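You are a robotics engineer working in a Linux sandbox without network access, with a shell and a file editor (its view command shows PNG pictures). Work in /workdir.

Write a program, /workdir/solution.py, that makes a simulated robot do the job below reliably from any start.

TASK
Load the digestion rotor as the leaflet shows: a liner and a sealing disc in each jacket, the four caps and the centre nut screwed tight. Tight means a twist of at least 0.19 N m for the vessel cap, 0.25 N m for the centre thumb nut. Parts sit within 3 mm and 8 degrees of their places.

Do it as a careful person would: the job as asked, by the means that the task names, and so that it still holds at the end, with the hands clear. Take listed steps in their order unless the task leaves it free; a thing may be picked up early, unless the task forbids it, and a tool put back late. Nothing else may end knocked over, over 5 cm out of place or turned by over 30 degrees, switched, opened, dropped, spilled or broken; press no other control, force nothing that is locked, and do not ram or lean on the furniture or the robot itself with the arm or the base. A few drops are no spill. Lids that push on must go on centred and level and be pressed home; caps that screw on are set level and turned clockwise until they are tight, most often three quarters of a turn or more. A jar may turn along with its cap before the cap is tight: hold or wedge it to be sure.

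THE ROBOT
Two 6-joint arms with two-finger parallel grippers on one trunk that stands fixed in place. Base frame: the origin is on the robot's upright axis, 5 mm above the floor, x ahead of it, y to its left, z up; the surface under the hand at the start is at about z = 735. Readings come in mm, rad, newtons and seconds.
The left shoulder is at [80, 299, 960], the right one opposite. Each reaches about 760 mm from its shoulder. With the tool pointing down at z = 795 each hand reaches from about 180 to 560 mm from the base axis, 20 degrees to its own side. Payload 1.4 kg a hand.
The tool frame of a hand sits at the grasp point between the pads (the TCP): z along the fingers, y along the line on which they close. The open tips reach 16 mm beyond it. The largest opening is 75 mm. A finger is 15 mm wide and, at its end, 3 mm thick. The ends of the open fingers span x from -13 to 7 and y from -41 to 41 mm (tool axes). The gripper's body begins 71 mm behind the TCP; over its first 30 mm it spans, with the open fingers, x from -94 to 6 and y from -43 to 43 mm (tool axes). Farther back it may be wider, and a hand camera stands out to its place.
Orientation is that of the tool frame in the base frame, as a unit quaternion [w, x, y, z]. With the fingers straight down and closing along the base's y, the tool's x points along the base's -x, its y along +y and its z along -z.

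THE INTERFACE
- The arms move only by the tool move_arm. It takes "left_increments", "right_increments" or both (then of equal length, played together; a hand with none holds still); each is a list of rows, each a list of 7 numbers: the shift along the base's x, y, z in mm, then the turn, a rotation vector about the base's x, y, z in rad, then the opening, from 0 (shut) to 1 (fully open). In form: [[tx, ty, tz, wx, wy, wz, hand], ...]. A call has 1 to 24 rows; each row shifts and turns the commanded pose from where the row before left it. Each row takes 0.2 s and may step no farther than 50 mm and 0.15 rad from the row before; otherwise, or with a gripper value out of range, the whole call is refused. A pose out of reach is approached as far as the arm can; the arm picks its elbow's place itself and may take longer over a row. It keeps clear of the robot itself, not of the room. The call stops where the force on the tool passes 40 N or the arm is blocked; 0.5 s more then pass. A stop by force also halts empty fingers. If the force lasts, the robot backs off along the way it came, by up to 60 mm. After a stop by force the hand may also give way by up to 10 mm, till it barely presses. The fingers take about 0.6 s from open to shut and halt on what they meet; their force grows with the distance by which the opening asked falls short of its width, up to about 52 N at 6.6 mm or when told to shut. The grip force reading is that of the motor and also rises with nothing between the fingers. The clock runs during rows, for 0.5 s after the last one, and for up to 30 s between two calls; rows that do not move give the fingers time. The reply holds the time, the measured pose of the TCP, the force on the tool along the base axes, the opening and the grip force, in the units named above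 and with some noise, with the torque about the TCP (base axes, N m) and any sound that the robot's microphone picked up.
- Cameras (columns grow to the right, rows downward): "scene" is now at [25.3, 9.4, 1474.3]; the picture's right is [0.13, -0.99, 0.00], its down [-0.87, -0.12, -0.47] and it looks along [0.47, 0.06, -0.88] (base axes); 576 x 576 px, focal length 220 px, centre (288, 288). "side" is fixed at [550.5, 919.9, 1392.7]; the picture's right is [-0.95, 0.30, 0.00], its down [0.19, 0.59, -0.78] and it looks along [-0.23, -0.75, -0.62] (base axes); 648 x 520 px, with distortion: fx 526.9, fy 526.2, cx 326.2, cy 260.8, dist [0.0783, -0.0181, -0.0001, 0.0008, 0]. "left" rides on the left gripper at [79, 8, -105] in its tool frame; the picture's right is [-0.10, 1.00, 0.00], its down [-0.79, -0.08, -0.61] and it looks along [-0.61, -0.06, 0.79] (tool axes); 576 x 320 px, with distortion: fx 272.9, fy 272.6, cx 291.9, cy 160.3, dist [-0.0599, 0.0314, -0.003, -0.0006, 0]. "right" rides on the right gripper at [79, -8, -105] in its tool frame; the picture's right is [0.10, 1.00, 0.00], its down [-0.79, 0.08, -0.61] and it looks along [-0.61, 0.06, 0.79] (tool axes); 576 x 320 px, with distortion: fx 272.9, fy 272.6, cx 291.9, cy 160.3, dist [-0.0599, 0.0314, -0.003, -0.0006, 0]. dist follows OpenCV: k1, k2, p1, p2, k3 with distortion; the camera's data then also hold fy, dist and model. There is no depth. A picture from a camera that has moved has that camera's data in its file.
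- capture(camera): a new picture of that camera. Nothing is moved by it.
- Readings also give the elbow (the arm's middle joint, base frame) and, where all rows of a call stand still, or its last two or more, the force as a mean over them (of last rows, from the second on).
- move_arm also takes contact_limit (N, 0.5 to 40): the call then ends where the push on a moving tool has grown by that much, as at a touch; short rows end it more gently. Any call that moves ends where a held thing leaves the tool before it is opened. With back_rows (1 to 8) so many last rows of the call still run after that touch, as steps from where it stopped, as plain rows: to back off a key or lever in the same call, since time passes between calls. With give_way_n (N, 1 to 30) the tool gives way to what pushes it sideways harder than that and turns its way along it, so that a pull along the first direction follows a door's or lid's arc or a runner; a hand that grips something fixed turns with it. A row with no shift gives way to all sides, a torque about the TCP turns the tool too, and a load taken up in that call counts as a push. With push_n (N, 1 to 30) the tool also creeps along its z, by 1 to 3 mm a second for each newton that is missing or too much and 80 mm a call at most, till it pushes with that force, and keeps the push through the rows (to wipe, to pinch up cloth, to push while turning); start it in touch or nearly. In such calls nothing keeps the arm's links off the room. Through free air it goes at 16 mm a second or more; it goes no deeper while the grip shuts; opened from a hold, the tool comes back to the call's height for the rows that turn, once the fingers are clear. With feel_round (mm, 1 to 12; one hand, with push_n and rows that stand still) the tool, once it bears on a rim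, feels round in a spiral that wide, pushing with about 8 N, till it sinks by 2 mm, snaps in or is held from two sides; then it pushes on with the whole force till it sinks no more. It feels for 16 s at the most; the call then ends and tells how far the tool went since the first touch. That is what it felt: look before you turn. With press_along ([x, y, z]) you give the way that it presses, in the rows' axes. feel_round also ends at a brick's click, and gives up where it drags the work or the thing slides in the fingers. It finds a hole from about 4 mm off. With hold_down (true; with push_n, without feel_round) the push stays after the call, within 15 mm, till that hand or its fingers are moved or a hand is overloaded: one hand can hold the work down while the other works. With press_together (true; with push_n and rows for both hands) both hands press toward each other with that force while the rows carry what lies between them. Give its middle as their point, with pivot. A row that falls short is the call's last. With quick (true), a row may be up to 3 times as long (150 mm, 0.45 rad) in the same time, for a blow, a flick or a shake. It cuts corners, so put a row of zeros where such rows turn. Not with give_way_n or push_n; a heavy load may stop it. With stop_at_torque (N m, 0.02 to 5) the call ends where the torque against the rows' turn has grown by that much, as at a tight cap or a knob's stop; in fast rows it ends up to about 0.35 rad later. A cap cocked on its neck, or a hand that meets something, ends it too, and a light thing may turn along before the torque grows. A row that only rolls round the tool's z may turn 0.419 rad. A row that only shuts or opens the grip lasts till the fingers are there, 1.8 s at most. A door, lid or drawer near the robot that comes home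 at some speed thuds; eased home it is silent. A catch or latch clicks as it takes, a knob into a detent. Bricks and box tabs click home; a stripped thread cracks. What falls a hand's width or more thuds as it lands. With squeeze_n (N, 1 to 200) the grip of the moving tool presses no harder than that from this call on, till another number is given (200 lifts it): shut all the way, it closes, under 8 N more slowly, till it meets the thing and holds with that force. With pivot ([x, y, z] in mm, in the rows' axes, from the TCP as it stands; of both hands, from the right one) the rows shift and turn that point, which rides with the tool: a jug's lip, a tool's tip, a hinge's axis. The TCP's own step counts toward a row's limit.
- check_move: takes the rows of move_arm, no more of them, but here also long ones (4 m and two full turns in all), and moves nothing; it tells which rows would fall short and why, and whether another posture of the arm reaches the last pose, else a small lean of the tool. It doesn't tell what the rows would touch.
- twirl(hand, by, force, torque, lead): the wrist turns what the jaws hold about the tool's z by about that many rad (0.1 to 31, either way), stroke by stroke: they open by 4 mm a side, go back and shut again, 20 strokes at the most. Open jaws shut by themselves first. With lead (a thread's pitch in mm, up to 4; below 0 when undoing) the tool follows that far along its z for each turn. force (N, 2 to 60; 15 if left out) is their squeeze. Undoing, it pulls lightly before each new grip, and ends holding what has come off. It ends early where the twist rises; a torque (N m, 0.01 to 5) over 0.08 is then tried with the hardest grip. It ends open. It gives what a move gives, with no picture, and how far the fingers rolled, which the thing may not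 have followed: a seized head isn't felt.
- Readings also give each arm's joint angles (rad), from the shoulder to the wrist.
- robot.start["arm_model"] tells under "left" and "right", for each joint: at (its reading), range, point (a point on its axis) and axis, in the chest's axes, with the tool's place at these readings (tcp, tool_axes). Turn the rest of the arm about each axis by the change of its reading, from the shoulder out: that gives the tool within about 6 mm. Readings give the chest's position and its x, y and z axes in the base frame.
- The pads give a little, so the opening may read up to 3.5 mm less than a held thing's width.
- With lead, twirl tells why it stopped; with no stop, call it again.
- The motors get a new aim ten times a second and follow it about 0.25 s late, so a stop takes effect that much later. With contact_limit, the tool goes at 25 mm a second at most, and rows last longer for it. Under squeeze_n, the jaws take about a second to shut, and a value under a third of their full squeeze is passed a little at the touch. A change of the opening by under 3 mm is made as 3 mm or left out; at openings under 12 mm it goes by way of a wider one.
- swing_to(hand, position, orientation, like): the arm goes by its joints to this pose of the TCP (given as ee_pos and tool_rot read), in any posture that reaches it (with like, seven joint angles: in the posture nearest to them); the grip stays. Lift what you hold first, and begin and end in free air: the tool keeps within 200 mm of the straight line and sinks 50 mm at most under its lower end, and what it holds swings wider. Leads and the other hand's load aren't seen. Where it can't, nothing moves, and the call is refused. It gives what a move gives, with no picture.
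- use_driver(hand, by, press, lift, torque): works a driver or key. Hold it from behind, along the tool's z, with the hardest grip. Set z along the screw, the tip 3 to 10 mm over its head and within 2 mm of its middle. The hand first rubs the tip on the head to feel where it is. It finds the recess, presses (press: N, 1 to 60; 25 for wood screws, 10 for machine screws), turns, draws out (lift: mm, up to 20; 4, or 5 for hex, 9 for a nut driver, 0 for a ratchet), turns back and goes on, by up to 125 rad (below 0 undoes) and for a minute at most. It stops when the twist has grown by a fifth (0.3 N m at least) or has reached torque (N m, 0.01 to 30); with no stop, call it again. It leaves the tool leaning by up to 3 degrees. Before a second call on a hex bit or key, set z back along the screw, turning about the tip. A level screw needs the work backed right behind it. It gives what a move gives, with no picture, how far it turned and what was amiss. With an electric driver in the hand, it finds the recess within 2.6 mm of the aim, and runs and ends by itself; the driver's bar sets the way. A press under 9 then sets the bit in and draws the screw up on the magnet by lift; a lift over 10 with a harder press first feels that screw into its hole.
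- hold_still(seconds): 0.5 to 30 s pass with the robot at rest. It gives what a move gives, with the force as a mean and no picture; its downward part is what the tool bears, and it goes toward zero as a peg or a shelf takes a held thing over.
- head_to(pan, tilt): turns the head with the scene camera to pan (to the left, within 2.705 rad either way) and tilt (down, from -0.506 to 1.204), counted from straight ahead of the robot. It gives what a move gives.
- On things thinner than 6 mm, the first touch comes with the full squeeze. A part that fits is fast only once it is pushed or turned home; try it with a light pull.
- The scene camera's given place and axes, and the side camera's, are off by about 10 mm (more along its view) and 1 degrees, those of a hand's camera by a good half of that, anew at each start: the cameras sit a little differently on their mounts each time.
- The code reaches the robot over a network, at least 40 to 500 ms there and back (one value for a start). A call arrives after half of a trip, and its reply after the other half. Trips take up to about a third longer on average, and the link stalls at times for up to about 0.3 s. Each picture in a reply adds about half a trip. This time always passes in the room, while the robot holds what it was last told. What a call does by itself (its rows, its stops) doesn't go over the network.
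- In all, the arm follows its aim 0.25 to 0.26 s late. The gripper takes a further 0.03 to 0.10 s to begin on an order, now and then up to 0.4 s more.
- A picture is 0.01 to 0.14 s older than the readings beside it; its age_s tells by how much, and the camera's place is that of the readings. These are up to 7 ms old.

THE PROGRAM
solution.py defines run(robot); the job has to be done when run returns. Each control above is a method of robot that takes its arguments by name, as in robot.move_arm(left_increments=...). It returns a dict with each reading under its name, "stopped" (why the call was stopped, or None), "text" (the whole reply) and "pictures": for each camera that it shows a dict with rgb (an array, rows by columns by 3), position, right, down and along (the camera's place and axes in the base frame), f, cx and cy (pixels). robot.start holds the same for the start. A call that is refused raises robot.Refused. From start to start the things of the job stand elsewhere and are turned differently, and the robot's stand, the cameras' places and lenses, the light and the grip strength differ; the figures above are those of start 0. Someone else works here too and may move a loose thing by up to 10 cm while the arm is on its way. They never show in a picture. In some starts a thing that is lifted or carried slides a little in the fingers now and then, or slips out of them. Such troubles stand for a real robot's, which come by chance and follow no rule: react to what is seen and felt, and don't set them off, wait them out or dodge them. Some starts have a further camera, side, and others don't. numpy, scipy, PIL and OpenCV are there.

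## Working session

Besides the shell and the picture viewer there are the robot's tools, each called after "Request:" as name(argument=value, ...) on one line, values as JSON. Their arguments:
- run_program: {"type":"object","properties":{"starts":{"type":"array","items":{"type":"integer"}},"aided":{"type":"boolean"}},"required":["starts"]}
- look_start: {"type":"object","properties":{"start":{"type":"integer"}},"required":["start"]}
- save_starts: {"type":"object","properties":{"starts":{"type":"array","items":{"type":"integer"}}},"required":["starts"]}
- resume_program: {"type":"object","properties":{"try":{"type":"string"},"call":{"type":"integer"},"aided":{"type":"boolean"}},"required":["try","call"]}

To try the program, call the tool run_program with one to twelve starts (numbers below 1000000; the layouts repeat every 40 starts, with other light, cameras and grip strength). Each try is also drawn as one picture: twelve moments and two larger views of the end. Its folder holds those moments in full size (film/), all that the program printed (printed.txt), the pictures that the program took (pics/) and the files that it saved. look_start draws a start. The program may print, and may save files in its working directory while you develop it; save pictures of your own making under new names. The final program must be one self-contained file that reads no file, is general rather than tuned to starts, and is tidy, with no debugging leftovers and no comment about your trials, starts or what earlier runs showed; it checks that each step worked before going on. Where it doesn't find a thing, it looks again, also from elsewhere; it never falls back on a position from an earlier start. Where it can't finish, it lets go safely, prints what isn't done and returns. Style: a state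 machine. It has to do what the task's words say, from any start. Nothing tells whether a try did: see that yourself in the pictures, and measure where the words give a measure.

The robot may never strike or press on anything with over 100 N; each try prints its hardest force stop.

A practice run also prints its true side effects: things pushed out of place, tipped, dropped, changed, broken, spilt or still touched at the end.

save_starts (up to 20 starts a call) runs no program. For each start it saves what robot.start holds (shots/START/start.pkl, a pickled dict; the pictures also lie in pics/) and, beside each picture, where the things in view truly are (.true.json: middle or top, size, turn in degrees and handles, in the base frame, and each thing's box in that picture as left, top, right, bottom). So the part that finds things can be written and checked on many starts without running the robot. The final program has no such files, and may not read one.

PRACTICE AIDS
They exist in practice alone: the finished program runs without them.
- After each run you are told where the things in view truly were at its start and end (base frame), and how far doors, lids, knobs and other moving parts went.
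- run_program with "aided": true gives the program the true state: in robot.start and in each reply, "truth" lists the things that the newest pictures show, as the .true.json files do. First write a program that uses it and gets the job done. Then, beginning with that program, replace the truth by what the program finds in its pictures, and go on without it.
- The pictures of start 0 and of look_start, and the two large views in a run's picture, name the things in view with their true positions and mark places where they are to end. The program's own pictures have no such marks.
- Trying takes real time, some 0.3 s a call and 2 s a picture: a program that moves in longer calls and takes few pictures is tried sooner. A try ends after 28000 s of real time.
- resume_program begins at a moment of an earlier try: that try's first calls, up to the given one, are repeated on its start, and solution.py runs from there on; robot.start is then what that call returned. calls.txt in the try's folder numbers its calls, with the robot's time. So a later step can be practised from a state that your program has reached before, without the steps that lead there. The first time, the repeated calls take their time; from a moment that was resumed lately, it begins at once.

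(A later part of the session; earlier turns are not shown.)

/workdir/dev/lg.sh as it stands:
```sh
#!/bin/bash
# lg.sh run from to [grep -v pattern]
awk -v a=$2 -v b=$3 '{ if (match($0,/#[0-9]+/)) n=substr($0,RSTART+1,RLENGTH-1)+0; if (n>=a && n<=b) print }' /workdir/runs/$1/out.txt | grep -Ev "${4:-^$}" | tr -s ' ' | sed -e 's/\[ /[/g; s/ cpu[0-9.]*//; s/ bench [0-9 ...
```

Request:
run_program(starts=[212,213,214,215,216,217,218,219,220,221,222,223])

```text
start 212: the program ran to its end; ended at 1341 s after 737 calls; force stops 0; side effects: none; picture: runs/045_start212/film.png
truly, at the start (base frame, mm): pressure jacket middle [350.0, 49.0, 777.0], turned 173.0 degrees; sample liner middle [435.0, 294.0, 773.0], turned -144.0 degrees; sealing disc middle [325.0, 135.0, 746.0], turned 45.0 degrees; pressure jacket middle [337.0, 241.0, 777.0], turned 8.0 degrees; sample liner middle [430.0, 397.0, 773.0], turned 44.0 degrees; sealing disc middle [242.0, 183.0, 746.0], turned 33.0 degrees; pressure jacket middle [304.0, 410.0, 777.0], turned 148.0 degrees; sample liner middle [240.0, 305.0, 773.0], turned 106.0 degrees; sealing disc middle [294.0, -32.0, 746.0], turned 7.0 degrees; pressure jacket middle [435.0, 602.0, 777.0], turned 43.0 degrees; sample liner middle [592.0, 288.0, 773.0], turned 41.0 degrees; sealing disc middle [267.0, 44.0, 746.0], turned 29.0 degrees; rotor shield middle [550.0, -103.0, 749.0], turned -81.0 degrees; vessel cap middle [402.0, -165.0, 756.0], turned 73.0 degrees; vessel cap middle [475.0, -426.0, 756.0], turned -23.0 degrees; vessel cap middle [592.0, -230.0, 756.0], turned 5.0 degrees
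truly, at the end (base frame, mm): pressure jacket middle [514.0, 137.0, 793.0], turned -143.0 degrees; sample liner middle [525.0, 60.0, 807.0], turned -164.0 degrees; sealing disc middle [525.0, 59.0, 843.0], turned 53.0 degrees; pressure jacket middle [525.0, 60.0, 793.0], turned -22.0 degrees; sample liner middle [437.0, 125.0, 807.0], turned -3.0 degrees; sealing disc middle [448.0, 47.0, 843.0], turned -8.0 degrees; pressure jacket middle [449.0, 48.0, 793.0], turned 36.0 degrees; sample liner middle [514.0, 136.0, 807.0], turned 150.0 degrees; sealing disc middle [436.0, 125.0, 843.0], turned 35.0 degrees; pressure jacket middle [437.0, 125.0, 793.0], turned -23.0 degrees; sample liner middle [448.0, 48.0, 807.0], turned 83.0 degrees; sealing disc middle [513.0, 136.0, 843.0], turned 114.0 degrees; rotor shield middle [482.0, 93.0, 874.0], turned -88.0 degrees; vessel cap middle [449.0, 48.0, 842.0], turned 102.0 degrees; vessel cap middle [514.0, 137.0, 842.0], turned 33.0 degrees; vessel cap middle [437.0, 125.0, 842.0], turned 8.0 degrees
t1341 w2227 n737 [4, 4, 4, 4, 1, 1] 5 survey1 search1 choose19 inspec4 approa18 grasp18 carry18 align18 insert18 releas18 check18 screw5 finish1 report1

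start 213: the program ran to its end; ended at 1228 s after 752 calls; force stops 0; side effects: none; picture: runs/045_start213/film.png
truly, at the start (base frame, mm): pressure jacket middle [364.0, 425.0, 775.0], turned 45.0 degrees; sample liner middle [356.0, 620.0, 771.0], turned -137.0 degrees; sealing disc middle [227.0, 212.0, 744.0], turned -145.0 degrees; pressure jacket middle [246.0, 96.0, 775.0], turned -96.0 degrees; sample liner middle [572.0, 352.0, 771.0], turned -170.0 degrees; sealing disc middle [397.0, 252.0, 744.0], turned -61.0 degrees; pressure jacket middle [509.0, 562.0, 775.0], turned -57.0 degrees; sample liner middle [318.0, 335.0, 771.0], turned 104.0 degrees; sealing disc middle [317.0, 234.0, 744.0], turned 111.0 degrees; pressure jacket middle [260.0, 493.0, 775.0], turned -145.0 degrees; sample liner middle [245.0, 410.0, 771.0], turned 55.0 degrees; sealing disc middle [248.0, -13.0, 744.0], turned -148.0 degrees; rotor shield middle [496.0, -112.0, 747.0], turned -81.0 degrees; vessel cap middle [694.0, -267.0, 754.0], turned 101.0 degrees; vessel cap middle [349.0, -40.0, 754.0], turned -59.0 degrees; vessel cap middle [484.0, -311.0, 754.0], turned 161.0 degrees
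truly, at the end (base frame, mm): pressure jacket middle [501.0, 81.0, 791.0], turned 36.0 degrees; sample liner middle [413.0, 147.0, 805.0], turned 142.0 degrees; sealing disc middle [424.0, 70.0, 841.0], turned 166.0 degrees; pressure jacket middle [424.0, 70.0, 791.0], turned -144.0 degrees; sample liner middle [424.0, 70.0, 805.0], turned -120.0 degrees; sealing disc middle [501.0, 81.0, 841.0], turned -77.0 degrees; pressure jacket middle [413.0, 147.0, 791.0], turned -144.0 degrees; sample liner middle [501.0, 81.0, 805.0], turned 74.0 degrees; sealing disc middle [489.0, 159.0, 841.0], turned 155.0 degrees; pressure jacket middle [490.0, 159.0, 791.0], turned -144.0 degrees; sample liner middle [489.0, 159.0, 805.0], turned 65.0 degrees; sealing disc middle [412.0, 147.0, 841.0], turned -102.0 degrees; rotor shield middle [458.0, 114.0, 872.0], turned -36.0 degrees; vessel cap middle [501.0, 81.0, 839.0], turned -170.0 degrees; vessel cap middle [424.0, 70.0, 839.0], turned -49.0 degrees; vessel cap middle [413.0, 147.0, 839.0], turned 166.0 degrees
t1228 w2115 n752 [4, 4, 4, 4, 1, 1] 5 survey1 search1 choose19 inspec4 approa18 grasp18 carry18 align18 insert18 releas18 check18 screw5 finish1 report1

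start 214: the program ran to its end; ended at 1295 s after 765 calls; force stops 0; side effects: none; picture: runs/045_start214/film.png
truly, at the start (base frame, mm): pressure jacket middle [585.0, 198.0, 783.0], turned -91.0 degrees; sample liner middle [508.0, 561.0, 779.0], turned 107.0 degrees; sealing disc middle [322.0, 392.0, 752.0], turned -142.0 degrees; pressure jacket middle [264.0, 122.0, 783.0], turned 89.0 degrees; sample liner middle [285.0, 560.0, 779.0], turned -176.0 degrees; sealing disc middle [227.0, 200.0, 752.0], turned -156.0 degrees; pressure jacket middle [189.0, 465.0, 783.0], turned -177.0 degrees; sample liner middle [327.0, 489.0, 779.0], turned 74.0 degrees; sealing disc middle [222.0, 285.0, 752.0], turned -96.0 degrees; pressure jacket middle [380.0, 313.0, 783.0], turned 114.0 degrees; sample liner middle [520.0, 477.0, 779.0], turned 70.0 degrees; sealing disc middle [563.0, 263.0, 752.0], turned 26.0 degrees; rotor shield middle [465.0, -51.0, 755.0], turned -83.0 degrees; vessel cap middle [482.0, -213.0, 762.0], turned 172.0 degrees; vessel cap middle [708.0, -129.0, 762.0], turned 39.0 degrees; vessel cap middle [348.0, -130.0, 762.0], turned 116.0 degrees
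truly, at the end (base frame, mm): pressure jacket middle [463.0, 204.0, 799.0], turned 102.0 degrees; sample liner middle [387.0, 185.0, 813.0], turned 51.0 degrees; sealing disc middle [387.0, 184.0, 849.0], turned 172.0 degrees; pressure jacket middle [482.0, 129.0, 799.0], turned 102.0 degrees; sample liner middle [462.0, 204.0, 813.0], turned 151.0 degrees; sealing disc middle [481.0, 129.0, 849.0], turned -82.0 degrees; pressure jacket middle [407.0, 110.0, 799.0], turned 103.0 degrees; sample liner middle [482.0, 129.0, 813.0], turned 19.0 degrees; sealing disc middle [462.0, 204.0, 849.0], turned -28.0 degrees; pressure jacket middle [387.0, 185.0, 799.0], turned 102.0 degrees; sample liner middle [406.0, 109.0, 813.0], turned 121.0 degrees; sealing disc middle [406.0, 109.0, 849.0], turned 54.0 degrees; rotor shield middle [434.0, 157.0, 879.0], turned -31.0 degrees; vessel cap middle [407.0, 110.0, 847.0], turned -143.0 degrees; vessel cap middle [463.0, 204.0, 847.0], turned 164.0 degrees; vessel cap middle [387.0, 185.0, 847.0], turned 159.0 degrees
t1295 w2130 n765 [4, 4, 4, 4, 1, 1] 5 survey1 search2 choose23 inspec4 approa21 grasp21 carry18 align18 insert18 releas18 check18 recove1 set_do2 screw5 finish1 report1

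start 215: the program ran to its end; ended at 1559 s after 915 calls; force stops 0; side effects: none; picture: runs/045_start215/film.png
truly, at the start (base frame, mm): pressure jacket middle [415.0, 484.0, 771.0], turned -5.0 degrees; sample liner middle [524.0, 536.0, 767.0], turned 11.0 degrees; sealing disc middle [279.0, 155.0, 740.0], turned 37.0 degrees; pressure jacket middle [373.0, 249.0, 771.0], turned -118.0 degrees; sample liner middle [335.0, 563.0, 767.0], turned -134.0 degrees; sealing disc middle [366.0, 410.0, 740.0], turned 39.0 degrees; pressure jacket middle [636.0, 397.0, 771.0], turned 125.0 degrees; sample liner middle [666.0, 114.0, 767.0], turned -82.0 degrees; sealing disc middle [366.0, 118.0, 740.0], turned -136.0 degrees; pressure jacket middle [383.0, 345.0, 771.0], turned -73.0 degrees; sample liner middle [637.0, 201.0, 767.0], turned 85.0 degrees; sealing disc middle [439.0, 217.0, 740.0], turned 110.0 degrees; rotor shield middle [532.0, -122.0, 743.0], turned -89.0 degrees; vessel cap middle [557.0, -306.0, 750.0], turned 157.0 degrees; vessel cap middle [399.0, -154.0, 750.0], turned -16.0 degrees; vessel cap middle [674.0, -22.0, 750.0], turned 106.0 degrees
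truly, at the end (base frame, mm): pressure jacket middle [541.0, 127.0, 787.0], turned -29.0 degrees; sample liner middle [543.0, 49.0, 801.0], turned -39.0 degrees; sealing disc middle [541.0, 127.0, 837.0], turned 89.0 degrees; pressure jacket middle [465.0, 48.0, 787.0], turned 149.0 degrees; sample liner middle [464.0, 126.0, 801.0], turned 141.0 degrees; sealing disc middle [543.0, 49.0, 837.0], turned -5.0 degrees; pressure jacket middle [543.0, 50.0, 787.0], turned 89.0 degrees; sample liner middle [541.0, 127.0, 801.0], turned -151.0 degrees; sealing disc middle [466.0, 47.0, 837.0], turned -148.0 degrees; pressure jacket middle [464.0, 126.0, 787.0], turned -151.0 degrees; sample liner middle [465.0, 48.0, 801.0], turned 117.0 degrees; sealing disc middle [464.0, 126.0, 837.0], turned 77.0 degrees; rotor shield middle [504.0, 87.0, 868.0], turned -45.0 degrees; vessel cap middle [464.0, 126.0, 835.0], turned -138.0 degrees; vessel cap middle [465.0, 48.0, 835.0], turned 3.0 degrees; vessel cap middle [543.0, 50.0, 835.0], turned 166.0 degrees
t1558 w2498 n915 [4, 4, 4, 4, 1, 1] 5 survey1 search2 choose23 inspec3 approa21 grasp20 carry18 align18 insert18 releas18 check18 set_do2 screw5 finish1 report1

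start 216: the program ran to its end; ended at 1636 s after 829 calls; force stops 0; side effects: none; picture: runs/045_start216/film.png
truly, at the start (base frame, mm): pressure jacket middle [281.0, 147.0, 784.0], turned -104.0 degrees; sample liner middle [605.0, 11.0, 780.0], turned 155.0 degrees; sealing disc middle [283.0, 29.0, 753.0], turned -88.0 degrees; pressure jacket middle [464.0, 223.0, 784.0], turned -78.0 degrees; sample liner middle [275.0, 229.0, 780.0], turned -165.0 degrees; sealing disc middle [485.0, 293.0, 753.0], turned 142.0 degrees; pressure jacket middle [357.0, 137.0, 784.0], turned 137.0 degrees; sample liner middle [429.0, 108.0, 780.0], turned 84.0 degrees; sealing disc middle [215.0, -154.0, 753.0], turned 160.0 degrees; pressure jacket middle [507.0, 388.0, 784.0], turned -2.0 degrees; sample liner middle [654.0, 224.0, 780.0], turned -147.0 degrees; sealing disc middle [355.0, -188.0, 753.0], turned 129.0 degrees; rotor shield middle [536.0, -354.0, 756.0], turned 92.0 degrees; vessel cap middle [352.0, -411.0, 763.0], turned -19.0 degrees; vessel cap middle [237.0, -349.0, 763.0], turned -77.0 degrees; vessel cap middle [406.0, -555.0, 763.0], turned -100.0 degrees
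truly, at the end (base frame, mm): pressure jacket middle [482.0, -83.0, 800.0], turned 135.0 degrees; sample liner middle [501.0, -7.0, 814.0], turned 123.0 degrees; sealing disc middle [406.0, -63.0, 850.0], turned -105.0 degrees; pressure jacket middle [501.0, -7.0, 800.0], turned -46.0 degrees; sample liner middle [483.0, -83.0, 814.0], turned -142.0 degrees; sealing disc middle [426.0, 11.0, 850.0], turned 86.0 degrees; pressure jacket middle [426.0, 12.0, 800.0], turned 134.0 degrees; sample liner middle [426.0, 11.0, 814.0], turned 58.0 degrees; sealing disc middle [501.0, -7.0, 850.0], turned -111.0 degrees; pressure jacket middle [407.0, -64.0, 800.0], turned 15.0 degrees; sample liner middle [407.0, -64.0, 814.0], turned -124.0 degrees; sealing disc middle [483.0, -83.0, 850.0], turned 145.0 degrees; rotor shield middle [454.0, -36.0, 881.0], turned 175.0 degrees; vessel cap middle [501.0, -7.0, 848.0], turned 55.0 degrees; vessel cap middle [482.0, -83.0, 848.0], turned 14.0 degrees; vessel cap middle [407.0, -64.0, 848.0], turned -19.0 degrees
t1636 w2544 n829 [4, 4, 4, 4, 1, 1] 5 survey1 search1 choose19 inspec4 approa18 grasp18 carry18 align18 insert18 releas18 check18 screw5 finish1 report1

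start 217: the program ran to its end; ended at 1726 s after 969 calls; force stops 0; side effects: none; picture: runs/045_start217/film.png
truly, at the start (base frame, mm): pressure jacket middle [228.0, 206.0, 771.0], turned -48.0 degrees; sample liner middle [503.0, 506.0, 767.0], turned -160.0 degrees; sealing disc middle [218.0, 491.0, 740.0], turned -113.0 degrees; pressure jacket middle [200.0, 332.0, 771.0], turned -143.0 degrees; sample liner middle [542.0, 399.0, 767.0], turned -146.0 degrees; sealing disc middle [300.0, 38.0, 740.0], turned 13.0 degrees; pressure jacket middle [379.0, 600.0, 771.0], turned -103.0 degrees; sample liner middle [215.0, 414.0, 746.0], turned 97.0 degrees; sealing disc middle [275.0, 130.0, 740.0], turned 89.0 degrees; pressure jacket middle [278.0, 625.0, 771.0], turned -63.0 degrees; sample liner middle [274.0, 402.0, 767.0], turned 159.0 degrees; sealing disc middle [181.0, 271.0, 740.0], turned 7.0 degrees; rotor shield middle [484.0, -79.0, 743.0], turned -167.0 degrees; vessel cap middle [334.0, -103.0, 750.0], turned -133.0 degrees; vessel cap middle [380.0, -368.0, 750.0], turned 137.0 degrees; vessel cap middle [497.0, -242.0, 750.0], turned -81.0 degrees
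truly, at the end (base frame, mm): pressure jacket middle [449.0, 190.0, 787.0], turned -24.0 degrees; sample liner middle [458.0, 113.0, 801.0], turned 144.0 degrees; sealing disc middle [449.0, 190.0, 837.0], turned -115.0 degrees; pressure jacket middle [382.0, 103.0, 787.0], turned 95.0 degrees; sample liner middle [372.0, 181.0, 801.0], turned -177.0 degrees; sealing disc middle [459.0, 113.0, 837.0], turned 39.0 degrees; pressure jacket middle [459.0, 113.0, 787.0], turned -145.0 degrees; sample liner middle [449.0, 190.0, 801.0], turned -127.0 degrees; sealing disc middle [372.0, 181.0, 837.0], turned 120.0 degrees; pressure jacket middle [372.0, 181.0, 787.0], turned -145.0 degrees; sample liner middle [381.0, 104.0, 801.0], turned 1.0 degrees; sealing disc middle [382.0, 103.0, 837.0], turned -29.0 degrees; rotor shield middle [415.0, 146.0, 867.0], turned -115.0 degrees; vessel cap middle [382.0, 103.0, 835.0], turned -113.0 degrees; vessel cap middle [459.0, 113.0, 835.0], turned -121.0 degrees; vessel cap middle [372.0, 181.0, 835.0], turned -67.0 degrees
t1726 w2638 n969 [4, 4, 4, 4, 1, 1] 5 survey1 search5 choose44 drag15 recove17 inspec4 approa24 grasp23 carry19 align21 insert21 releas18 check18 set_do4 screw5 finish1 report1

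start 218: the program ran to its end; ended at 1323 s after 786 calls; force stops 0; side effects: none; picture: runs/045_start218/film.png
truly, at the start (base frame, mm): pressure jacket middle [459.0, 264.0, 786.0], turned 89.0 degrees; sample liner middle [291.0, 495.0, 782.0], turned -115.0 degrees; sealing disc middle [355.0, 250.0, 755.0], turned 115.0 degrees; pressure jacket middle [392.0, 373.0, 786.0], turned -53.0 degrees; sample liner middle [627.0, -4.0, 782.0], turned 167.0 degrees; sealing disc middle [275.0, -99.0, 755.0], turned -72.0 degrees; pressure jacket middle [563.0, 582.0, 786.0], turned 132.0 degrees; sample liner middle [372.0, 510.0, 782.0], turned -19.0 degrees; sealing disc middle [457.0, 321.0, 755.0], turned 24.0 degrees; pressure jacket middle [436.0, 499.0, 786.0], turned -96.0 degrees; sample liner middle [240.0, 283.0, 782.0], turned 61.0 degrees; sealing disc middle [260.0, 130.0, 755.0], turned -124.0 degrees; rotor shield middle [472.0, -87.0, 758.0], turned 88.0 degrees; vessel cap middle [304.0, -271.0, 765.0], turned 109.0 degrees; vessel cap middle [411.0, -388.0, 765.0], turned -69.0 degrees; vessel cap middle [297.0, -187.0, 765.0], turned 46.0 degrees
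truly, at the end (base frame, mm): pressure jacket middle [496.0, 78.0, 802.0], turned 86.0 degrees; sample liner middle [421.0, 159.0, 816.0], turned 148.0 degrees; sealing disc middle [421.0, 159.0, 852.0], turned 74.0 degrees; pressure jacket middle [499.0, 155.0, 802.0], turned -35.0 degrees; sample liner middle [418.0, 81.0, 816.0], turned 178.0 degrees; sealing disc middle [500.0, 155.0, 852.0], turned 8.0 degrees; pressure jacket middle [418.0, 81.0, 802.0], turned 145.0 degrees; sample liner middle [495.0, 77.0, 816.0], turned -79.0 degrees; sealing disc middle [495.0, 77.0, 852.0], turned -4.0 degrees; pressure jacket middle [421.0, 159.0, 802.0], turned -155.0 degrees; sample liner middle [499.0, 155.0, 816.0], turned 37.0 degrees; sealing disc middle [419.0, 81.0, 852.0], turned -168.0 degrees; rotor shield middle [459.0, 118.0, 883.0], turned 134.0 degrees; vessel cap middle [421.0, 159.0, 850.0], turned 151.0 degrees; vessel cap middle [499.0, 155.0, 850.0], turned 4.0 degrees; vessel cap middle [496.0, 78.0, 850.0], turned 87.0 degrees
t1323 w2234 n786 [4, 4, 4, 4, 1, 1] 5 survey1 search1 choose19 inspec4 approa18 grasp18 carry18 align18 insert18 releas18 check18 screw5 finish1 report1

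start 219: the program ran to its end; ended at 1235 s after 754 calls; force stops 0; side effects: none; picture: runs/045_start219/film.png
truly, at the start (base frame, mm): pressure jacket middle [312.0, 369.0, 789.0], turned -156.0 degrees; sample liner middle [590.0, 396.0, 785.0], turned -15.0 degrees; sealing disc middle [249.0, 237.0, 758.0], turned -68.0 degrees; pressure jacket middle [229.0, 417.0, 789.0], turned 36.0 degrees; sample liner middle [410.0, 508.0, 785.0], turned 76.0 degrees; sealing disc middle [264.0, 42.0, 758.0], turned -155.0 degrees; pressure jacket middle [316.0, 269.0, 789.0], turned 172.0 degrees; sample liner middle [527.0, 577.0, 785.0], turned 44.0 degrees; sealing disc middle [404.0, -51.0, 758.0], turned -59.0 degrees; pressure jacket middle [449.0, 588.0, 789.0], turned 147.0 degrees; sample liner middle [370.0, 402.0, 785.0], turned 81.0 degrees; sealing disc middle [582.0, 222.0, 758.0], turned 169.0 degrees; rotor shield middle [337.0, -243.0, 761.0], turned 3.0 degrees; vessel cap middle [621.0, 75.0, 768.0], turned 2.0 degrees; vessel cap middle [334.0, 22.0, 768.0], turned 180.0 degrees; vessel cap middle [444.0, -370.0, 768.0], turned -49.0 degrees
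truly, at the end (base frame, mm): pressure jacket middle [502.0, 170.0, 805.0], turned -144.0 degrees; sample liner middle [436.0, 83.0, 819.0], turned 9.0 degrees; sealing disc middle [502.0, 170.0, 855.0], turned -2.0 degrees; pressure jacket middle [435.0, 83.0, 805.0], turned -85.0 degrees; sample liner middle [512.0, 93.0, 819.0], turned 18.0 degrees; sealing disc middle [436.0, 83.0, 855.0], turned 115.0 degrees; pressure jacket middle [513.0, 93.0, 805.0], turned 156.0 degrees; sample liner middle [502.0, 170.0, 819.0], turned 36.0 degrees; sealing disc middle [512.0, 93.0, 855.0], turned -42.0 degrees; pressure jacket middle [425.0, 160.0, 805.0], turned 96.0 degrees; sample liner middle [425.0, 160.0, 819.0], turned 27.0 degrees; sealing disc middle [425.0, 160.0, 855.0], turned 130.0 degrees; rotor shield middle [469.0, 126.0, 886.0], turned 71.0 degrees; vessel cap middle [502.0, 170.0, 853.0], turned 22.0 degrees; vessel cap middle [513.0, 93.0, 853.0], turned -152.0 degrees; vessel cap middle [435.0, 83.0, 853.0], turned 7.0 degrees
t1234 w2187 n754 [4, 4, 4, 4, 1, 1] 5 survey1 search2 choose21 inspec4 approa19 grasp18 carry18 align18 insert18 releas18 check18 screw5 finish1 report1

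start 220: the program ran to its end; ended at 1406 s after 865 calls; force stops 0; side effects: none; picture: runs/045_start220/film.png
truly, at the start (base frame, mm): pressure jacket middle [365.0, 305.0, 776.0], turned 94.0 degrees; sample liner middle [649.0, 208.0, 772.0], turned 27.0 degrees; sealing disc middle [670.0, 315.0, 745.0], turned -82.0 degrees; pressure jacket middle [423.0, 373.0, 776.0], turned -110.0 degrees; sample liner middle [683.0, 408.0, 772.0], turned 80.0 degrees; sealing disc middle [326.0, 91.0, 745.0], turned 29.0 degrees; pressure jacket middle [465.0, 285.0, 776.0], turned -158.0 degrees; sample liner middle [349.0, 236.0, 772.0], turned -92.0 degrees; sealing disc middle [335.0, 13.0, 745.0], turned 10.0 degrees; pressure jacket middle [290.0, 326.0, 776.0], turned 65.0 degrees; sample liner middle [508.0, 488.0, 772.0], turned -146.0 degrees; sealing disc middle [342.0, -121.0, 745.0], turned -68.0 degrees; rotor shield middle [470.0, -213.0, 748.0], turned -94.0 degrees; vessel cap middle [287.0, -286.0, 755.0], turned -27.0 degrees; vessel cap middle [606.0, -165.0, 755.0], turned -142.0 degrees; vessel cap middle [249.0, -395.0, 755.0], turned 97.0 degrees
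truly, at the end (base frame, mm): pressure jacket middle [445.0, 62.0, 792.0], turned 20.0 degrees; sample liner middle [436.0, -16.0, 806.0], turned 50.0 degrees; sealing disc middle [522.0, 52.0, 842.0], turned 170.0 degrees; pressure jacket middle [513.0, -25.0, 792.0], turned -159.0 degrees; sample liner middle [513.0, -25.0, 806.0], turned 81.0 degrees; sealing disc middle [513.0, -26.0, 842.0], turned 28.0 degrees; pressure jacket middle [522.0, 52.0, 792.0], turned -158.0 degrees; sample liner middle [522.0, 52.0, 806.0], turned -62.0 degrees; sealing disc middle [436.0, -16.0, 842.0], turned -3.0 degrees; pressure jacket middle [435.0, -15.0, 792.0], turned -40.0 degrees; sample liner middle [445.0, 62.0, 806.0], turned 146.0 degrees; sealing disc middle [445.0, 61.0, 842.0], turned -57.0 degrees; rotor shield middle [479.0, 19.0, 873.0], turned -116.0 degrees; vessel cap middle [513.0, -25.0, 840.0], turned 9.0 degrees; vessel cap middle [522.0, 52.0, 840.0], turned -100.0 degrees; vessel cap middle [445.0, 62.0, 840.0], turned -78.0 degrees
t1406 w2484 n865 [4, 4, 4, 4, 1, 1] 5 survey1 search4 choose24 inspec4 approa20 grasp19 carry18 align18 insert18 releas18 check18 set_do1 screw5 finish1 report1

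start 221: the program ran to its end; ended at 1217 s after 747 calls; force stops 0; side effects: none; picture: runs/045_start221/film.png
truly, at the start (base frame, mm): pressure jacket middle [302.0, 213.0, 771.0], turned -86.0 degrees; sample liner middle [375.0, 240.0, 767.0], turned 13.0 degrees; sealing disc middle [183.0, -153.0, 740.0], turned 47.0 degrees; pressure jacket middle [534.0, 404.0, 771.0], turned 2.0 degrees; sample liner middle [372.0, 146.0, 767.0], turned 170.0 degrees; sealing disc middle [242.0, 35.0, 740.0], turned -72.0 degrees; pressure jacket middle [268.0, 141.0, 771.0], turned 48.0 degrees; sample liner middle [563.0, 28.0, 767.0], turned -147.0 degrees; sealing disc middle [516.0, -115.0, 740.0], turned -2.0 degrees; pressure jacket middle [276.0, 308.0, 771.0], turned -169.0 degrees; sample liner middle [289.0, 421.0, 767.0], turned 96.0 degrees; sealing disc middle [243.0, 224.0, 740.0], turned -100.0 degrees; rotor shield middle [405.0, -220.0, 743.0], turned -90.0 degrees; vessel cap middle [562.0, -350.0, 750.0], turned 14.0 degrees; vessel cap middle [261.0, -235.0, 750.0], turned 65.0 degrees; vessel cap middle [551.0, -208.0, 750.0], turned 170.0 degrees
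truly, at the end (base frame, mm): pressure jacket middle [352.0, 23.0, 787.0], turned -91.0 degrees; sample liner middle [352.0, 23.0, 801.0], turned -20.0 degrees; sealing disc middle [431.0, 25.0, 837.0], turned 105.0 degrees; pressure jacket middle [432.0, -53.0, 787.0], turned -91.0 degrees; sample liner middle [354.0, -55.0, 801.0], turned 144.0 degrees; sealing disc middle [352.0, 23.0, 837.0], turned -45.0 degrees; pressure jacket middle [355.0, -55.0, 787.0], turned 30.0 degrees; sample liner middle [430.0, 25.0, 801.0], turned 127.0 degrees; sealing disc middle [354.0, -55.0, 837.0], turned 10.0 degrees; pressure jacket middle [430.0, 25.0, 787.0], turned -151.0 degrees; sample liner middle [433.0, -53.0, 801.0], turned 31.0 degrees; sealing disc middle [433.0, -53.0, 837.0], turned -66.0 degrees; rotor shield middle [392.0, -15.0, 868.0], turned -105.0 degrees; vessel cap middle [432.0, -53.0, 835.0], turned 3.0 degrees; vessel cap middle [352.0, 23.0, 835.0], turned 102.0 degrees; vessel cap middle [430.0, 25.0, 835.0], turned -170.0 degrees
t1217 w2085 n747 [4, 4, 4, 4, 1, 1] 5 survey1 search1 choose20 inspec3 approa19 grasp19 carry18 align18 insert18 releas18 check18 set_do1 screw5 finish1 report1

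start 222: the program ran to its end; ended at 1291 s after 783 calls; force stops 0; side effects: none; picture: runs/045_start222/film.png
truly, at the start (base frame, mm): pressure jacket middle [335.0, 69.0, 786.0], turned 105.0 degrees; sample liner middle [387.0, 225.0, 782.0], turned 132.0 degrees; sealing disc middle [447.0, 101.0, 755.0], turned -37.0 degrees; pressure jacket middle [450.0, 199.0, 786.0], turned -43.0 degrees; sample liner middle [631.0, -54.0, 782.0], turned -97.0 degrees; sealing disc middle [367.0, 125.0, 755.0], turned 1.0 degrees; pressure jacket middle [637.0, 135.0, 786.0], turned 139.0 degrees; sample liner middle [468.0, 291.0, 782.0], turned -46.0 degrees; sealing disc middle [313.0, -20.0, 755.0], turned -39.0 degrees; pressure jacket middle [482.0, 429.0, 786.0], turned 79.0 degrees; sample liner middle [306.0, 193.0, 782.0], turned 80.0 degrees; sealing disc middle [217.0, -294.0, 755.0], turned 43.0 degrees; rotor shield middle [476.0, -286.0, 758.0], turned 74.0 degrees; vessel cap middle [244.0, -472.0, 765.0], turned -112.0 degrees; vessel cap middle [275.0, -239.0, 765.0], turned -3.0 degrees; vessel cap middle [582.0, -112.0, 765.0], turned 56.0 degrees
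truly, at the end (base frame, mm): pressure jacket middle [418.0, 1.0, 802.0], turned 73.0 degrees; sample liner middle [494.0, -19.0, 816.0], turned 77.0 degrees; sealing disc middle [474.0, -94.0, 852.0], turned -107.0 degrees; pressure jacket middle [493.0, -19.0, 802.0], turned -46.0 degrees; sample liner middle [474.0, -94.0, 816.0], turned -47.0 degrees; sealing disc middle [399.0, -73.0, 852.0], turned -23.0 degrees; pressure jacket middle [474.0, -94.0, 802.0], turned 13.0 degrees; sample liner middle [418.0, 1.0, 816.0], turned -97.0 degrees; sealing disc middle [494.0, -19.0, 852.0], turned -51.0 degrees; pressure jacket middle [398.0, -74.0, 802.0], turned 73.0 degrees; sample liner middle [399.0, -74.0, 816.0], turned 41.0 degrees; sealing disc middle [418.0, 2.0, 852.0], turned 180.0 degrees; rotor shield middle [446.0, -46.0, 882.0], turned 134.0 degrees; vessel cap middle [474.0, -94.0, 850.0], turned -126.0 degrees; vessel cap middle [493.0, -19.0, 850.0], turned 35.0 degrees; vessel cap middle [398.0, -74.0, 850.0], turned 78.0 degrees
t1291 w2180 n783 [4, 4, 4, 4, 1, 1] 5 survey1 search2 choose21 inspec3 approa19 grasp19 carry18 align18 insert18 releas18 check18 set_do1 screw5 finish1 report1

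start 223: the program ran to its end; ended at 1457 s after 944 calls; force stops 0; side effects: none; picture: runs/045_start223/film.png
truly, at the start (base frame, mm): pressure jacket middle [441.0, 579.0, 775.0], turned -104.0 degrees; sample liner middle [478.0, 329.0, 771.0], turned 19.0 degrees; sealing disc middle [306.0, 258.0, 744.0], turned -80.0 degrees; pressure jacket middle [650.0, 573.0, 775.0], turned 172.0 degrees; sample liner middle [657.0, 388.0, 771.0], turned 115.0 degrees; sealing disc middle [320.0, 139.0, 744.0], turned -129.0 degrees; pressure jacket middle [445.0, 496.0, 775.0], turned -107.0 degrees; sample liner middle [298.0, 319.0, 771.0], turned 168.0 degrees; sealing disc middle [514.0, 392.0, 744.0], turned 146.0 degrees; pressure jacket middle [552.0, 642.0, 775.0], turned 5.0 degrees; sample liner middle [511.0, 560.0, 771.0], turned 57.0 degrees; sealing disc middle [647.0, 264.0, 744.0], turned 171.0 degrees; rotor shield middle [502.0, -57.0, 747.0], turned -94.0 degrees; vessel cap middle [537.0, -213.0, 754.0], turned -83.0 degrees; vessel cap middle [609.0, -289.0, 754.0], turned -31.0 degrees; vessel cap middle [661.0, -53.0, 754.0], turned 157.0 degrees
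truly, at the end (base frame, mm): pressure jacket middle [491.0, 196.0, 791.0], turned 154.0 degrees; sample liner middle [491.0, 196.0, 805.0], turned -25.0 degrees; sealing disc middle [568.0, 203.0, 841.0], turned -19.0 degrees; pressure jacket middle [576.0, 126.0, 791.0], turned 94.0 degrees; sample liner middle [575.0, 126.0, 805.0], turned 81.0 degrees; sealing disc middle [491.0, 195.0, 841.0], turned -128.0 degrees; pressure jacket middle [498.0, 118.0, 791.0], turned -87.0 degrees; sample liner middle [568.0, 203.0, 805.0], turned 145.0 degrees; sealing disc middle [575.0, 126.0, 841.0], turned 99.0 degrees; pressure jacket middle [569.0, 203.0, 791.0], turned -26.0 degrees; sample liner middle [498.0, 118.0, 805.0], turned 81.0 degrees; sealing disc middle [499.0, 118.0, 841.0], turned -150.0 degrees; rotor shield middle [533.0, 161.0, 872.0], turned -57.0 degrees; vessel cap middle [498.0, 118.0, 840.0], turned -49.0 degrees; vessel cap middle [569.0, 203.0, 840.0], turned 73.0 degrees; vessel cap middle [576.0, 126.0, 840.0], turned -152.0 degrees
t1457 w2487 n944 [4, 4, 4, 4, 1, 1] 5 survey1 search3 choose27 inspec5 approa24 grasp24 recove1 carry18 align18 insert18 releas18 check18 set_do5 screw5 finish1 report1
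```

```bash
cd /workdir && python dev/sm.py '045*' | cut -c1-1500 | sed 's/gcairS//g'; cat runs/045*/out.txt | grep '^   |' | sed 's/[0-9.]\+/N/g' | sort | uniq -c | sort -rn | cut -c1-150
```

```text
045_start212  SEARCH14 J J J J L L L L D D D D C278:(18.76) C351:(18.86) C421:(18.84) C523:(18.79) S N642:(37.90) finish
045_start213  SEARCH14 J J J J L L L L D D D D C301:(18.81) C372:(19.04) C446:(18.79) C537:(19.05) S N649:(37.98) finish
045_start214  SEARCH14 J J J J L L L173:g <DROP5>[REC179] SEARCH182 L L215:g[down] L D D D D C333:(18.80) C401:(18.71) C486:(18.94) C566:g[down] C581:(18.95) S N682:(37.94) finish
045_start215  SEARCH14 J J J J110:g[down] J L L L L D D D D C350: SEARCH353 C357:(18.90) C432:(18.78) C510:(18.77) C635:g[down] C655:(18.82) S N807:(37.98) finish
045_start216  SEARCH14 J J J J L L L L D D D D C355:(18.77) C426:(18.79) C531:(18.94) C608:(18.76) S N722:(38.35) finish
045_start217  SEARCH14(FLIP) drag <a row fell short>[REC44] drag <a row fell short>[REC48] <a row fell short>[REC50] drag <a row fell short>[REC54] drag <a row fell short>[REC58] drag <a row fell short>[REC62] drag <a row fell short>[REC66] drag <a row fell short>[REC70] drag <a row fell short>[REC74] drag <a row fell short>[REC78] drag <a row fell short>[REC82] drag <a row fell short>[REC86] drag <a row fell short>[REC90] drag <a row fell short>[REC94] drag <a row fell short>[REC98] J J J J194:gcaiaiair L L L295:gc <DROP5>[REC303] SEARCH306 drag L328:g[down] L L368:g[down] L384:g[down] <DROP5>[REC394] SEARCH397 L403:g[down] L417:gcaiair D D D SEARCH503 D531: SEARCH536 D C563:(18.76) C639:(18.80) C709:(18.77)(T z-1.8 l0.4) C785:(18.80) S N883:(37.75) finish
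045_start218  SEARCH14 J J J J L L L L D D D D C312:(18.80) C406:(19.01) C480:(18.76) C566:(19.00) S N687:(37.83) finish
045_start219  SEARCH14 J J J J L L L L D D D D C294:(19.08)(T z-2.0 l1.2) C366: SEARCH369 C372:(18.79) C459:(18.77) C529:(19.00) S N644:(37.90) finish
045_start220  SEARCH14 J J J SEARCH99 J L L L SEARCH208 L212:g[down] L D D D D304: SEARCH307 D C328:gcair(T z0.8 l6.8)S(18.96) C430:(18.91) C505:(20.03)(T z2.6 l0.7) C639:(18.82) S N744:(37.82) finish
045_start221  SEARCH13 J J J J112:g[down] J L L L L D D D D291:gca(HB)(HB)ir C312:(18.79) C381:(18.82) C440:(18.73) C528:(18.96) S N638:(37.86) finish
045_start222  SEARCH13 J J J J107:g[down] J L L L L D D D D SEARCH337 C341:(18.83) C408:(18.75) C494:(18.94) C574:(18.80) S N690:(37.92) finish
045_start223  SEARCH14 J21:g <DROP6>[REC27] SEARCH30 J J J92:g[down] J SEARCH127 J136:g[down] J L L L L246:g[down] L D D300:gca(HB)(HB)ir D D C362:(18.97)(F z14.7 l2.6) C434:(18.79) C521:g[down] C536:(18.93) C662:g[down] C677:(18.83) S N823:(37.89)(F z-0.3 l1.2) finish
     74    | stopped in row N (left hand): the torque grew by the amount asked; the commanded pose is now the measured one
     38    | stopped in row N (right hand): the torque grew by the amount asked; the commanded pose is now the measured one
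     15    | left hand out of reach, approached as far as the arm can: row N (row N: the arm would meet the robot's body; short by N mm and N rad)
      3    | stopped in row N (left hand): the held thing left the tool; the commanded pose is now the measured one
      1    | stopped in row N (right hand): the held thing left the tool; the commanded pose is now the measured one
      1    | heard: thud
```

```bash
cd /workdir && dev/lg.sh 045_start223 424 434 | cut -c1-190; dev/lg.sh 045_start223 936 944 '^     #' | cut -c1-190; echo; dev/lg.sh 045_start220 615 639  | cut -c1-190; echo; dev/lg.sh 045_start217 41 58 | cut -c1-200
```

```text
 #424 move l n19 t645 p [493. 202.2 855.5] e [-0.2 0.4 -1.8] [2 -275 488 -687 -6 581] F [4 2 2] Tz 0.18 gap 47.6 quick=True stop_at_torque=0.24
 | stopped in row 12 (left hand): the torque grew by the amount asked; the commanded pose is now the measured one
 #425 move l n2 t646 p [493. 202.4 855.5] e [0. 0.2 -0. ] [1 0 0 0 0 0] F [2 1 1] Tz -0.04 gap 57.6
 #426 move l n4 t648 p [486.3 199.2 852.5] e [-0.6 0.8 0.6] [1 -5 1 6 1 -1] F [5 -1 -2] Tz -0.09 gap 57.6 quick=True
 #427 look left rotor [539. 158.3] 1.667 r73 s84 j82 j50 j81
 #428 move l n1 t649 p [488.3 197. 853.9] e [-0.2 0.7 1.5] [1 -5 6 -8 1 -4] F [-6 3 2] Tz -0.14 gap 57.6
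 #429 move l n2 t651 p [488.3 196.9 854.2] e [-0.2 0.6 1.8] [0 -6 8 -10 1 -4] F [0 1 -1] Tz -0.07 gap 47.6
 #430 move l n24 t652 p [489.4 197.8 854.2] e [-5.5 -3.1 -2.2] [-228 -617 1190 -1820 841 1777] F [0 1 2] Tz -0.04 gap 47.6 quick=True stop_at_torque=0.24
 | stopped in row 3 (left hand): the torque grew by the amount asked; the commanded pose is now the measured one
 #431 move l n2 t653 p [488.6 198. 853.5] e [-0.8 0.2 -0.7] [-1 0 0 5 3 0] F [1 1 0] Tz -0.04 gap 57.6
 #432 move l n4 t655 p [486. 197.8 883.4] e [-2.7 -0.3 -0.1] [-2 -8 4 10 0 0] F [1 1 -4] Tz -0.05 gap 57.6
turned 18.97 of 38.85 True
 #433 look left rotor [538.6 156.8] 1.666 r81 s87 j91 j51 j82 c52
 SEATED cap False 496.8 192.1 14.7 lean 2.6 sup 0.52
== #433 t655 w953 choose
 #434 look scene rotor [538.6 158.1] 1.667 r81 s94 j78 j98 c100 c100 c99 n100
== #434 t655 w955 approach cap 5 [539.5 -216.9 732.8] right cost 1.5 tilt 0.70 yaw 0.13 
 #937 look left rotor [538.2 158. ] 1.666 r54 n81 !s[-0. -0.]
 | stopped in row 3 (left hand): the torque grew by the amount asked; the commanded pose is now the measured one
turned 37.89 of 58.20 True
 #942 look left rotor [537.2 159.4] 1.667 r72 s72 n84
 SEATED nut False 540.2 158.3 -0.3 lean 1.2 sup 0.84
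== #942 t1452 w2484 choose
 #943 look scene rotor [538. 158.9] 1.653 r79 s94 j74
== #943 t1452 w2485 finish centre nut 17 [538. 158.9 885. ] left cost 0.0 tilt 0.40 yaw -0.26 
== #944 t1457 w2487 report centre nut 17 [538. 158.9 885. ] left cost 0.0 tilt 0.40 yaw -0.26 
The rotor is loaded; the caps and the nut are tight.
bias
[array([-0.6, 0.1, 1.9, 0. , -0. , 0. ]), array([0., 0., 2., 0., 0., 0.])]
errors
[[-3.7 2.9 9.1 -28.6 -14. 11.4]
 [0. 0.8 -1. 1.2 1.7 0. ]
 [-2.2 -0.6 -0.2 -0. -0.6 -0.8]
 [-0.1 0.1 0. 0.3 0. -0.2]]
[[-6.4 -1.3 0.8 21.7 -2.4 -48.1]
 [0. 0.5 0.7 0.7 3.8 0. ]
 [-0.8 -0.6 -0.4 0.1 -0.4 -1.6]
 [0. -0.2 -0. 0.4 0.1 0.2]]

 #615 look left rotor [480.2 16.3] -1.696 r72 j79 j55 j91
 #616 move l n2 t968 p [514.1 48.1 871. ] e [-0.6 0.1 -0.8] [0 1 5 -8 -2 1] F [0 0 1] Tz -0.01 gap 47.9
 #617 move l n24 t974 p [521.3 51.7 854.7] e [-0.6 1.8 -2.4] [3 -65 137 -139 1 94] F [-12 0 0] Tz 0.09 gap 47.9 quick=True stop_at_torque=0.24
 #618 move l n1 t975 p [521.6 52.2 854.6] e [-0.2 2.2 -2.5] [4 8 -5 6 1 10] F [-3 -1 -1] Tz 0.11 gap 47.9 quick=True stop_at_torque=0.24
 #619 move l n2 t976 p [522. 51.6 856.3] e [0.1 1.7 -0.8] [3 7 -12 11 1 10] F [-7 0 -1] Tz -0.01 gap 57.8
 #620 move l n5 t978 p [514.4 47.3 870.7] e [-0.2 -0.7 -0.6] [-2 3 1 -4 1 1] F [4 -2 -1] Tz -0.04 gap 57.8 quick=True
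 #621 look left rotor [480.4 16.7] -1.697 r75 j82 j70 j91
 #622 move l n2 t980 p [513.8 46.3 870.5] e [-0.8 -1.7 -0.8] [-4 3 3 -10 3 1] F [1 0 0] Tz -0.07 gap 47.9
 #623 move l n24 t989 p [522.1 50.8 856.3] e [0. 0.2 0. ] [-5 -266 528 -638 37 448] F [-11 0 0] Tz 0.19 gap 47.5 quick=True stop_at_torque=0.24
 #624 move l n5 t991 p [521.1 51.9 853.5] e [-1. 1.3 -2.8] [0 5 -1 0 6 24] F [-18 0 0] Tz 0.32 gap 47.5 quick=True stop_at_torque=0.24
 #625 move l n2 t992 p [522.3 51.2 856.9] e [0.2 0.6 0.6] [0 6 -17 11 6 22] F [-7 0 -1] Tz 0.01 gap 57.8
 #626 move l n5 t994 p [514.8 47.8 871. ] e [0. -0.7 -0.2] [-2 2 -1 -2 1 1] F [5 -2 0] Tz -0.02 gap 57.8 quick=True
 #627 look left rotor [479.9 16.4] -1.698 r63 j54 j61 j91
 #628 move l n2 t996 p [514. 47.4 870.6] e [-0.8 -1. -0.6] [-3 2 4 -9 1 1] F [1 0 0] Tz -0.02 gap 47.9
 #629 move l n24 t998 p [516.1 49.4 869.7] e [-5.9 -0.3 13.6] [-174 -608 1308 -1828 805 1492] F [1 -1 1] Tz 0.09 gap 47.9 quick=True stop_at_torque=0.24
 | stopped in row 3 (left hand): the torque grew by the amount asked; the commanded pose is now the measured one
 #630 move l n2 t999 p [516. 49.4 869.8] e [-0.1 -0. 0.1] [1 0 0 0 -3 0] F [-1 -1 0] Tz 0.05 gap 57.8
 #631 move l n2 t1000 p [519.5 50.1 866.7] e [-1.2 0.8 1. ] [2 -5 3 5 -6 -6] F [-9 1 2] Tz 0.17 gap 57.8 quick=True
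 #632 look left rotor [481.4 17.3] -1.697 r64 j85 j72 !j[39. -39.]
 #633 move l n1 t1001 p [520.8 50.8 864.5] e [-0.1 -0.6 0.9] [-1 -2 4 -7 -3 -3] F [-4 0 0] Tz 0.04 gap 57.8
 #634 move l n2 t1003 p [520.7 50.1 864.9] e [-0.4 -1.3 1.3] [-2 -2 0 -2 -2 -3] F [0 0 0] Tz 0.0 gap 47.9
 #635 move l n14 t1004 p [521.6 49.5 864.5] e [-0.3 -1.8 9. ] [-42 -496 1022 -1397 247 1028] F [5 -1 1] Tz -0.03 gap 47.9 quick=True stop_at_torque=0.24
 | stopped in row 2 (left hand): the torque grew by the amount asked; the commanded pose is now the measured one
 #636 move l n2 t1005 p [521.1 49.6 863.4] e [-0.5 0.2 -1.1] [-1 1 1 2 3 0] F [5 -1 -1] Tz -0.07 gap 57.8
 #637 move l n5 t1006 p [519.1 50.2 892.9] e [-1.7 0.2 -0.7] [-1 -6 13 -10 3 1] F [2 -1 -5] Tz -0.06 gap 57.8
turned 20.03 of 38.85 True
 #638 look left rotor [479.8 14.3] -1.699 r70 j76 j78 c77 !j[39. 40.]
 SEATED cap True 0.6 0.3 2.6 lean 0.7 sup 0.85
== #638 t1006 w1715 choose
 #639 look scene rotor [479.8 16.4] -1.699 r88 s99 j91 j91 j92 c99 n100
== #639 t1006 w1717 approach cap 5 [250.1 -397.9 736.7] right cost 1.6 tilt 0.50 yaw -1.44 

 #41 move l n12 t90 p [262.7 317.5 898.5] e [-0.1 1.8 -1.7] [3 6 -1 -3 5 -11] F [-4 -1 1] Tz -0.03 gap 75.0
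 #42 look left rotor [406. 145.9] -1.434 r96 j83 j100 j98 d99 d100 d88 l97 n99 !d[181. 270.]
 found sealing disc[169. 269. 0.] s0.94 lean0 missing []
== #42 t90 w94 choose
 #43 look scene rotor [406.1 145.8] -1.434 r74 s95 j92 j87 c100 c99 c100 c100 d99 d100 l97 l100 l96
== #43 t90 w109 drag sealing disc 17 [169.3 269.4 733.1] left cost 68.8 tilt -0.25 yaw 0.47 [229.3 269.4 751.1]
 #44 move l n8 t101 p [186.3 269.5 796.5] e [8.1 1.4 11.9] [50 33 -88 103 -35 -54] F [4 0 -2] Tz 0.02 gap 3.6
 | left hand out of reach, approached as far as the arm can: row 7 (row 7: the arm would meet the robot's body; short by 9.0 mm and 0.035 rad)
A move did not go through: a row fell short
== #44 t101 w116 recover sealing disc 17 [169.3 269.4 733.1] left cost 68.8 tilt -0.25 yaw 0.47 [229.3 269.4 751.1]
 #45 move l n2 t102 p [187. 270. 797.2] e [0.8 0.5 0.7] [0 -5 -1 3 5 4] F [3 0 -1] Tz -0.06 gap 41.4
 #46 move l n5 t104 p [189.4 270.2 838.7] e [1.8 0.7 1.5] [-2 -16 1 -1 7 4] F [3 1 -3] Tz -0.03 gap 41.4
== #46 t104 w118 choose
 #47 look scene rotor [406.5 145.6] -1.441 r74 s93 j82 c100 c99 c100 c100 d99 d100 l84
== #47 t104 w138 drag sealing disc 17 [169.2 269.4 733.1] left cost 71.3 tilt -0.70 yaw 0.93 [229.2 269.4 751.1]
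 #48 move l n8 t115 p [188.9 265.7 816.3] e [11.7 -0.3 36.9] [41 -313 84 -23 -67 -340] F [-3 2 0] Tz 0.01 gap 3.0
 | left hand out of reach, approached as far as the arm can: row 4 (row 4: the arm would meet the robot's body; short by 9.0 mm and 0.087 rad)
A move did not go through: a row fell short
== #48 t115 w144 recover sealing disc 17 [169.2 269.4 733.1] left cost 71.3 tilt -0.70 yaw 0.93 [229.2 269.4 751.1]
 #49 move l n2 t116 p [187.4 265.7 818.3] e [-1.5 0.1 2.3] [0 2 -7 19 0 2] F [-2 2 1] Tz -0.04 gap 42.0
 #50 move l n6 t118 p [185.7 265.5 834.6] e [-1.4 0.1 -23.6] [-2 80 38 -102 1 2] F [3 0 -4] Tz -0.02 gap 42.0
 | left hand out of reach, approached as far as the arm can: row 4 (row 4: the arm would meet the robot's body; short by 6.0 mm and 0.0 rad)
A move did not go through: a row fell short
== #50 t118 w146 recover sealing disc 17 [169.2 269.4 733.1] left cost 71.3 tilt -0.70 yaw 0.93 [229.2 269.4 751.1]
 #51 move l n2 t118 p [185. 265.5 835.3] e [-0.7 0. 0.8] [0 -3 0 5 0 0] F [0 0 -3] Tz 0.0 gap 42.0
 #52 move l n5 t120 p [188.2 265.4 878.9] e [2.6 0.3 3.3] [4 -3 -15 13 1 -1] F [1 0 -5] Tz 0.03 gap 42.0
== #52 t120 w148 choose
 #53 look scene rotor [406.5 145.5] -1.443 r72 s95 j82 c100 c99 c100 c100 d99 d100 l99
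== #53 t120 w162 drag sealing disc 17 [169.2 269.5 733. ] left cost 75.6 tilt -0.25 yaw 0.51 [229.2 269.5 751. ]
 #54 move l n5 t130 p [188.8 266.3 850.7] e [11.1 -3.6 66.1] [-44 -54 -254 457 59 189] F [1 -1 2] Tz 0.0 gap 3.9
 | left hand out of reach, approached as far as the arm can: row 2 (row 2: the arm would meet the robot's body; short by 20.0 mm and 0.052 rad)
A move did not go through: a row fell short
== #54 t130 w168 recover sealing disc 17 [169.2 269.5 733. ] left cost 75.6 tilt -0.25 yaw 0.51 [229.2 269.5 751. ]
 #55 move l n2 t132 p [187.1 267. 850.7] e [-1.8 0.6 0. ] [1 -2 4 2 0 -4] F [0 -1 1] Tz -0.01 gap 42.0
 #56 move l n5 t133 p [184.5 267.5 890.2] e [-3.2 1. -0.8] [3 -1 9 1 0 -4] F [2 -1 -3] Tz -0.03 gap 42.0
== #56 t133 w171 choose
 #57 look scene rotor [406.5 145.6] -1.443 r73 s95 j78 c99 c99 c100 c100 d100 d100
== #57 t133 w188 drag sealing disc 17 [169.2 269.5 733. ] left cost 80.4 tilt -0.70 yaw 0.93 [229.2 269.5 751. ]
 #58 move l n6 t144 p [186.4 264.8 867.8] e [9.3 -1. 88.5] [43 -438 -18 237 -73 -331] F [-1 1 2] Tz -0.02 gap 3.9
 | left hand out of reach, approached as far as the arm can: row 2 (row 2: the arm would meet the robot's body; short by 20.0 mm and 0.087 rad)
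A move did not go through: a row fell short
== #58 t144 w194 recover sealing disc 17 [169.2 269.5 733. ] left cost 80.4 tilt -0.70 yaw 0.93 [229.2 269.5 751. ]
```

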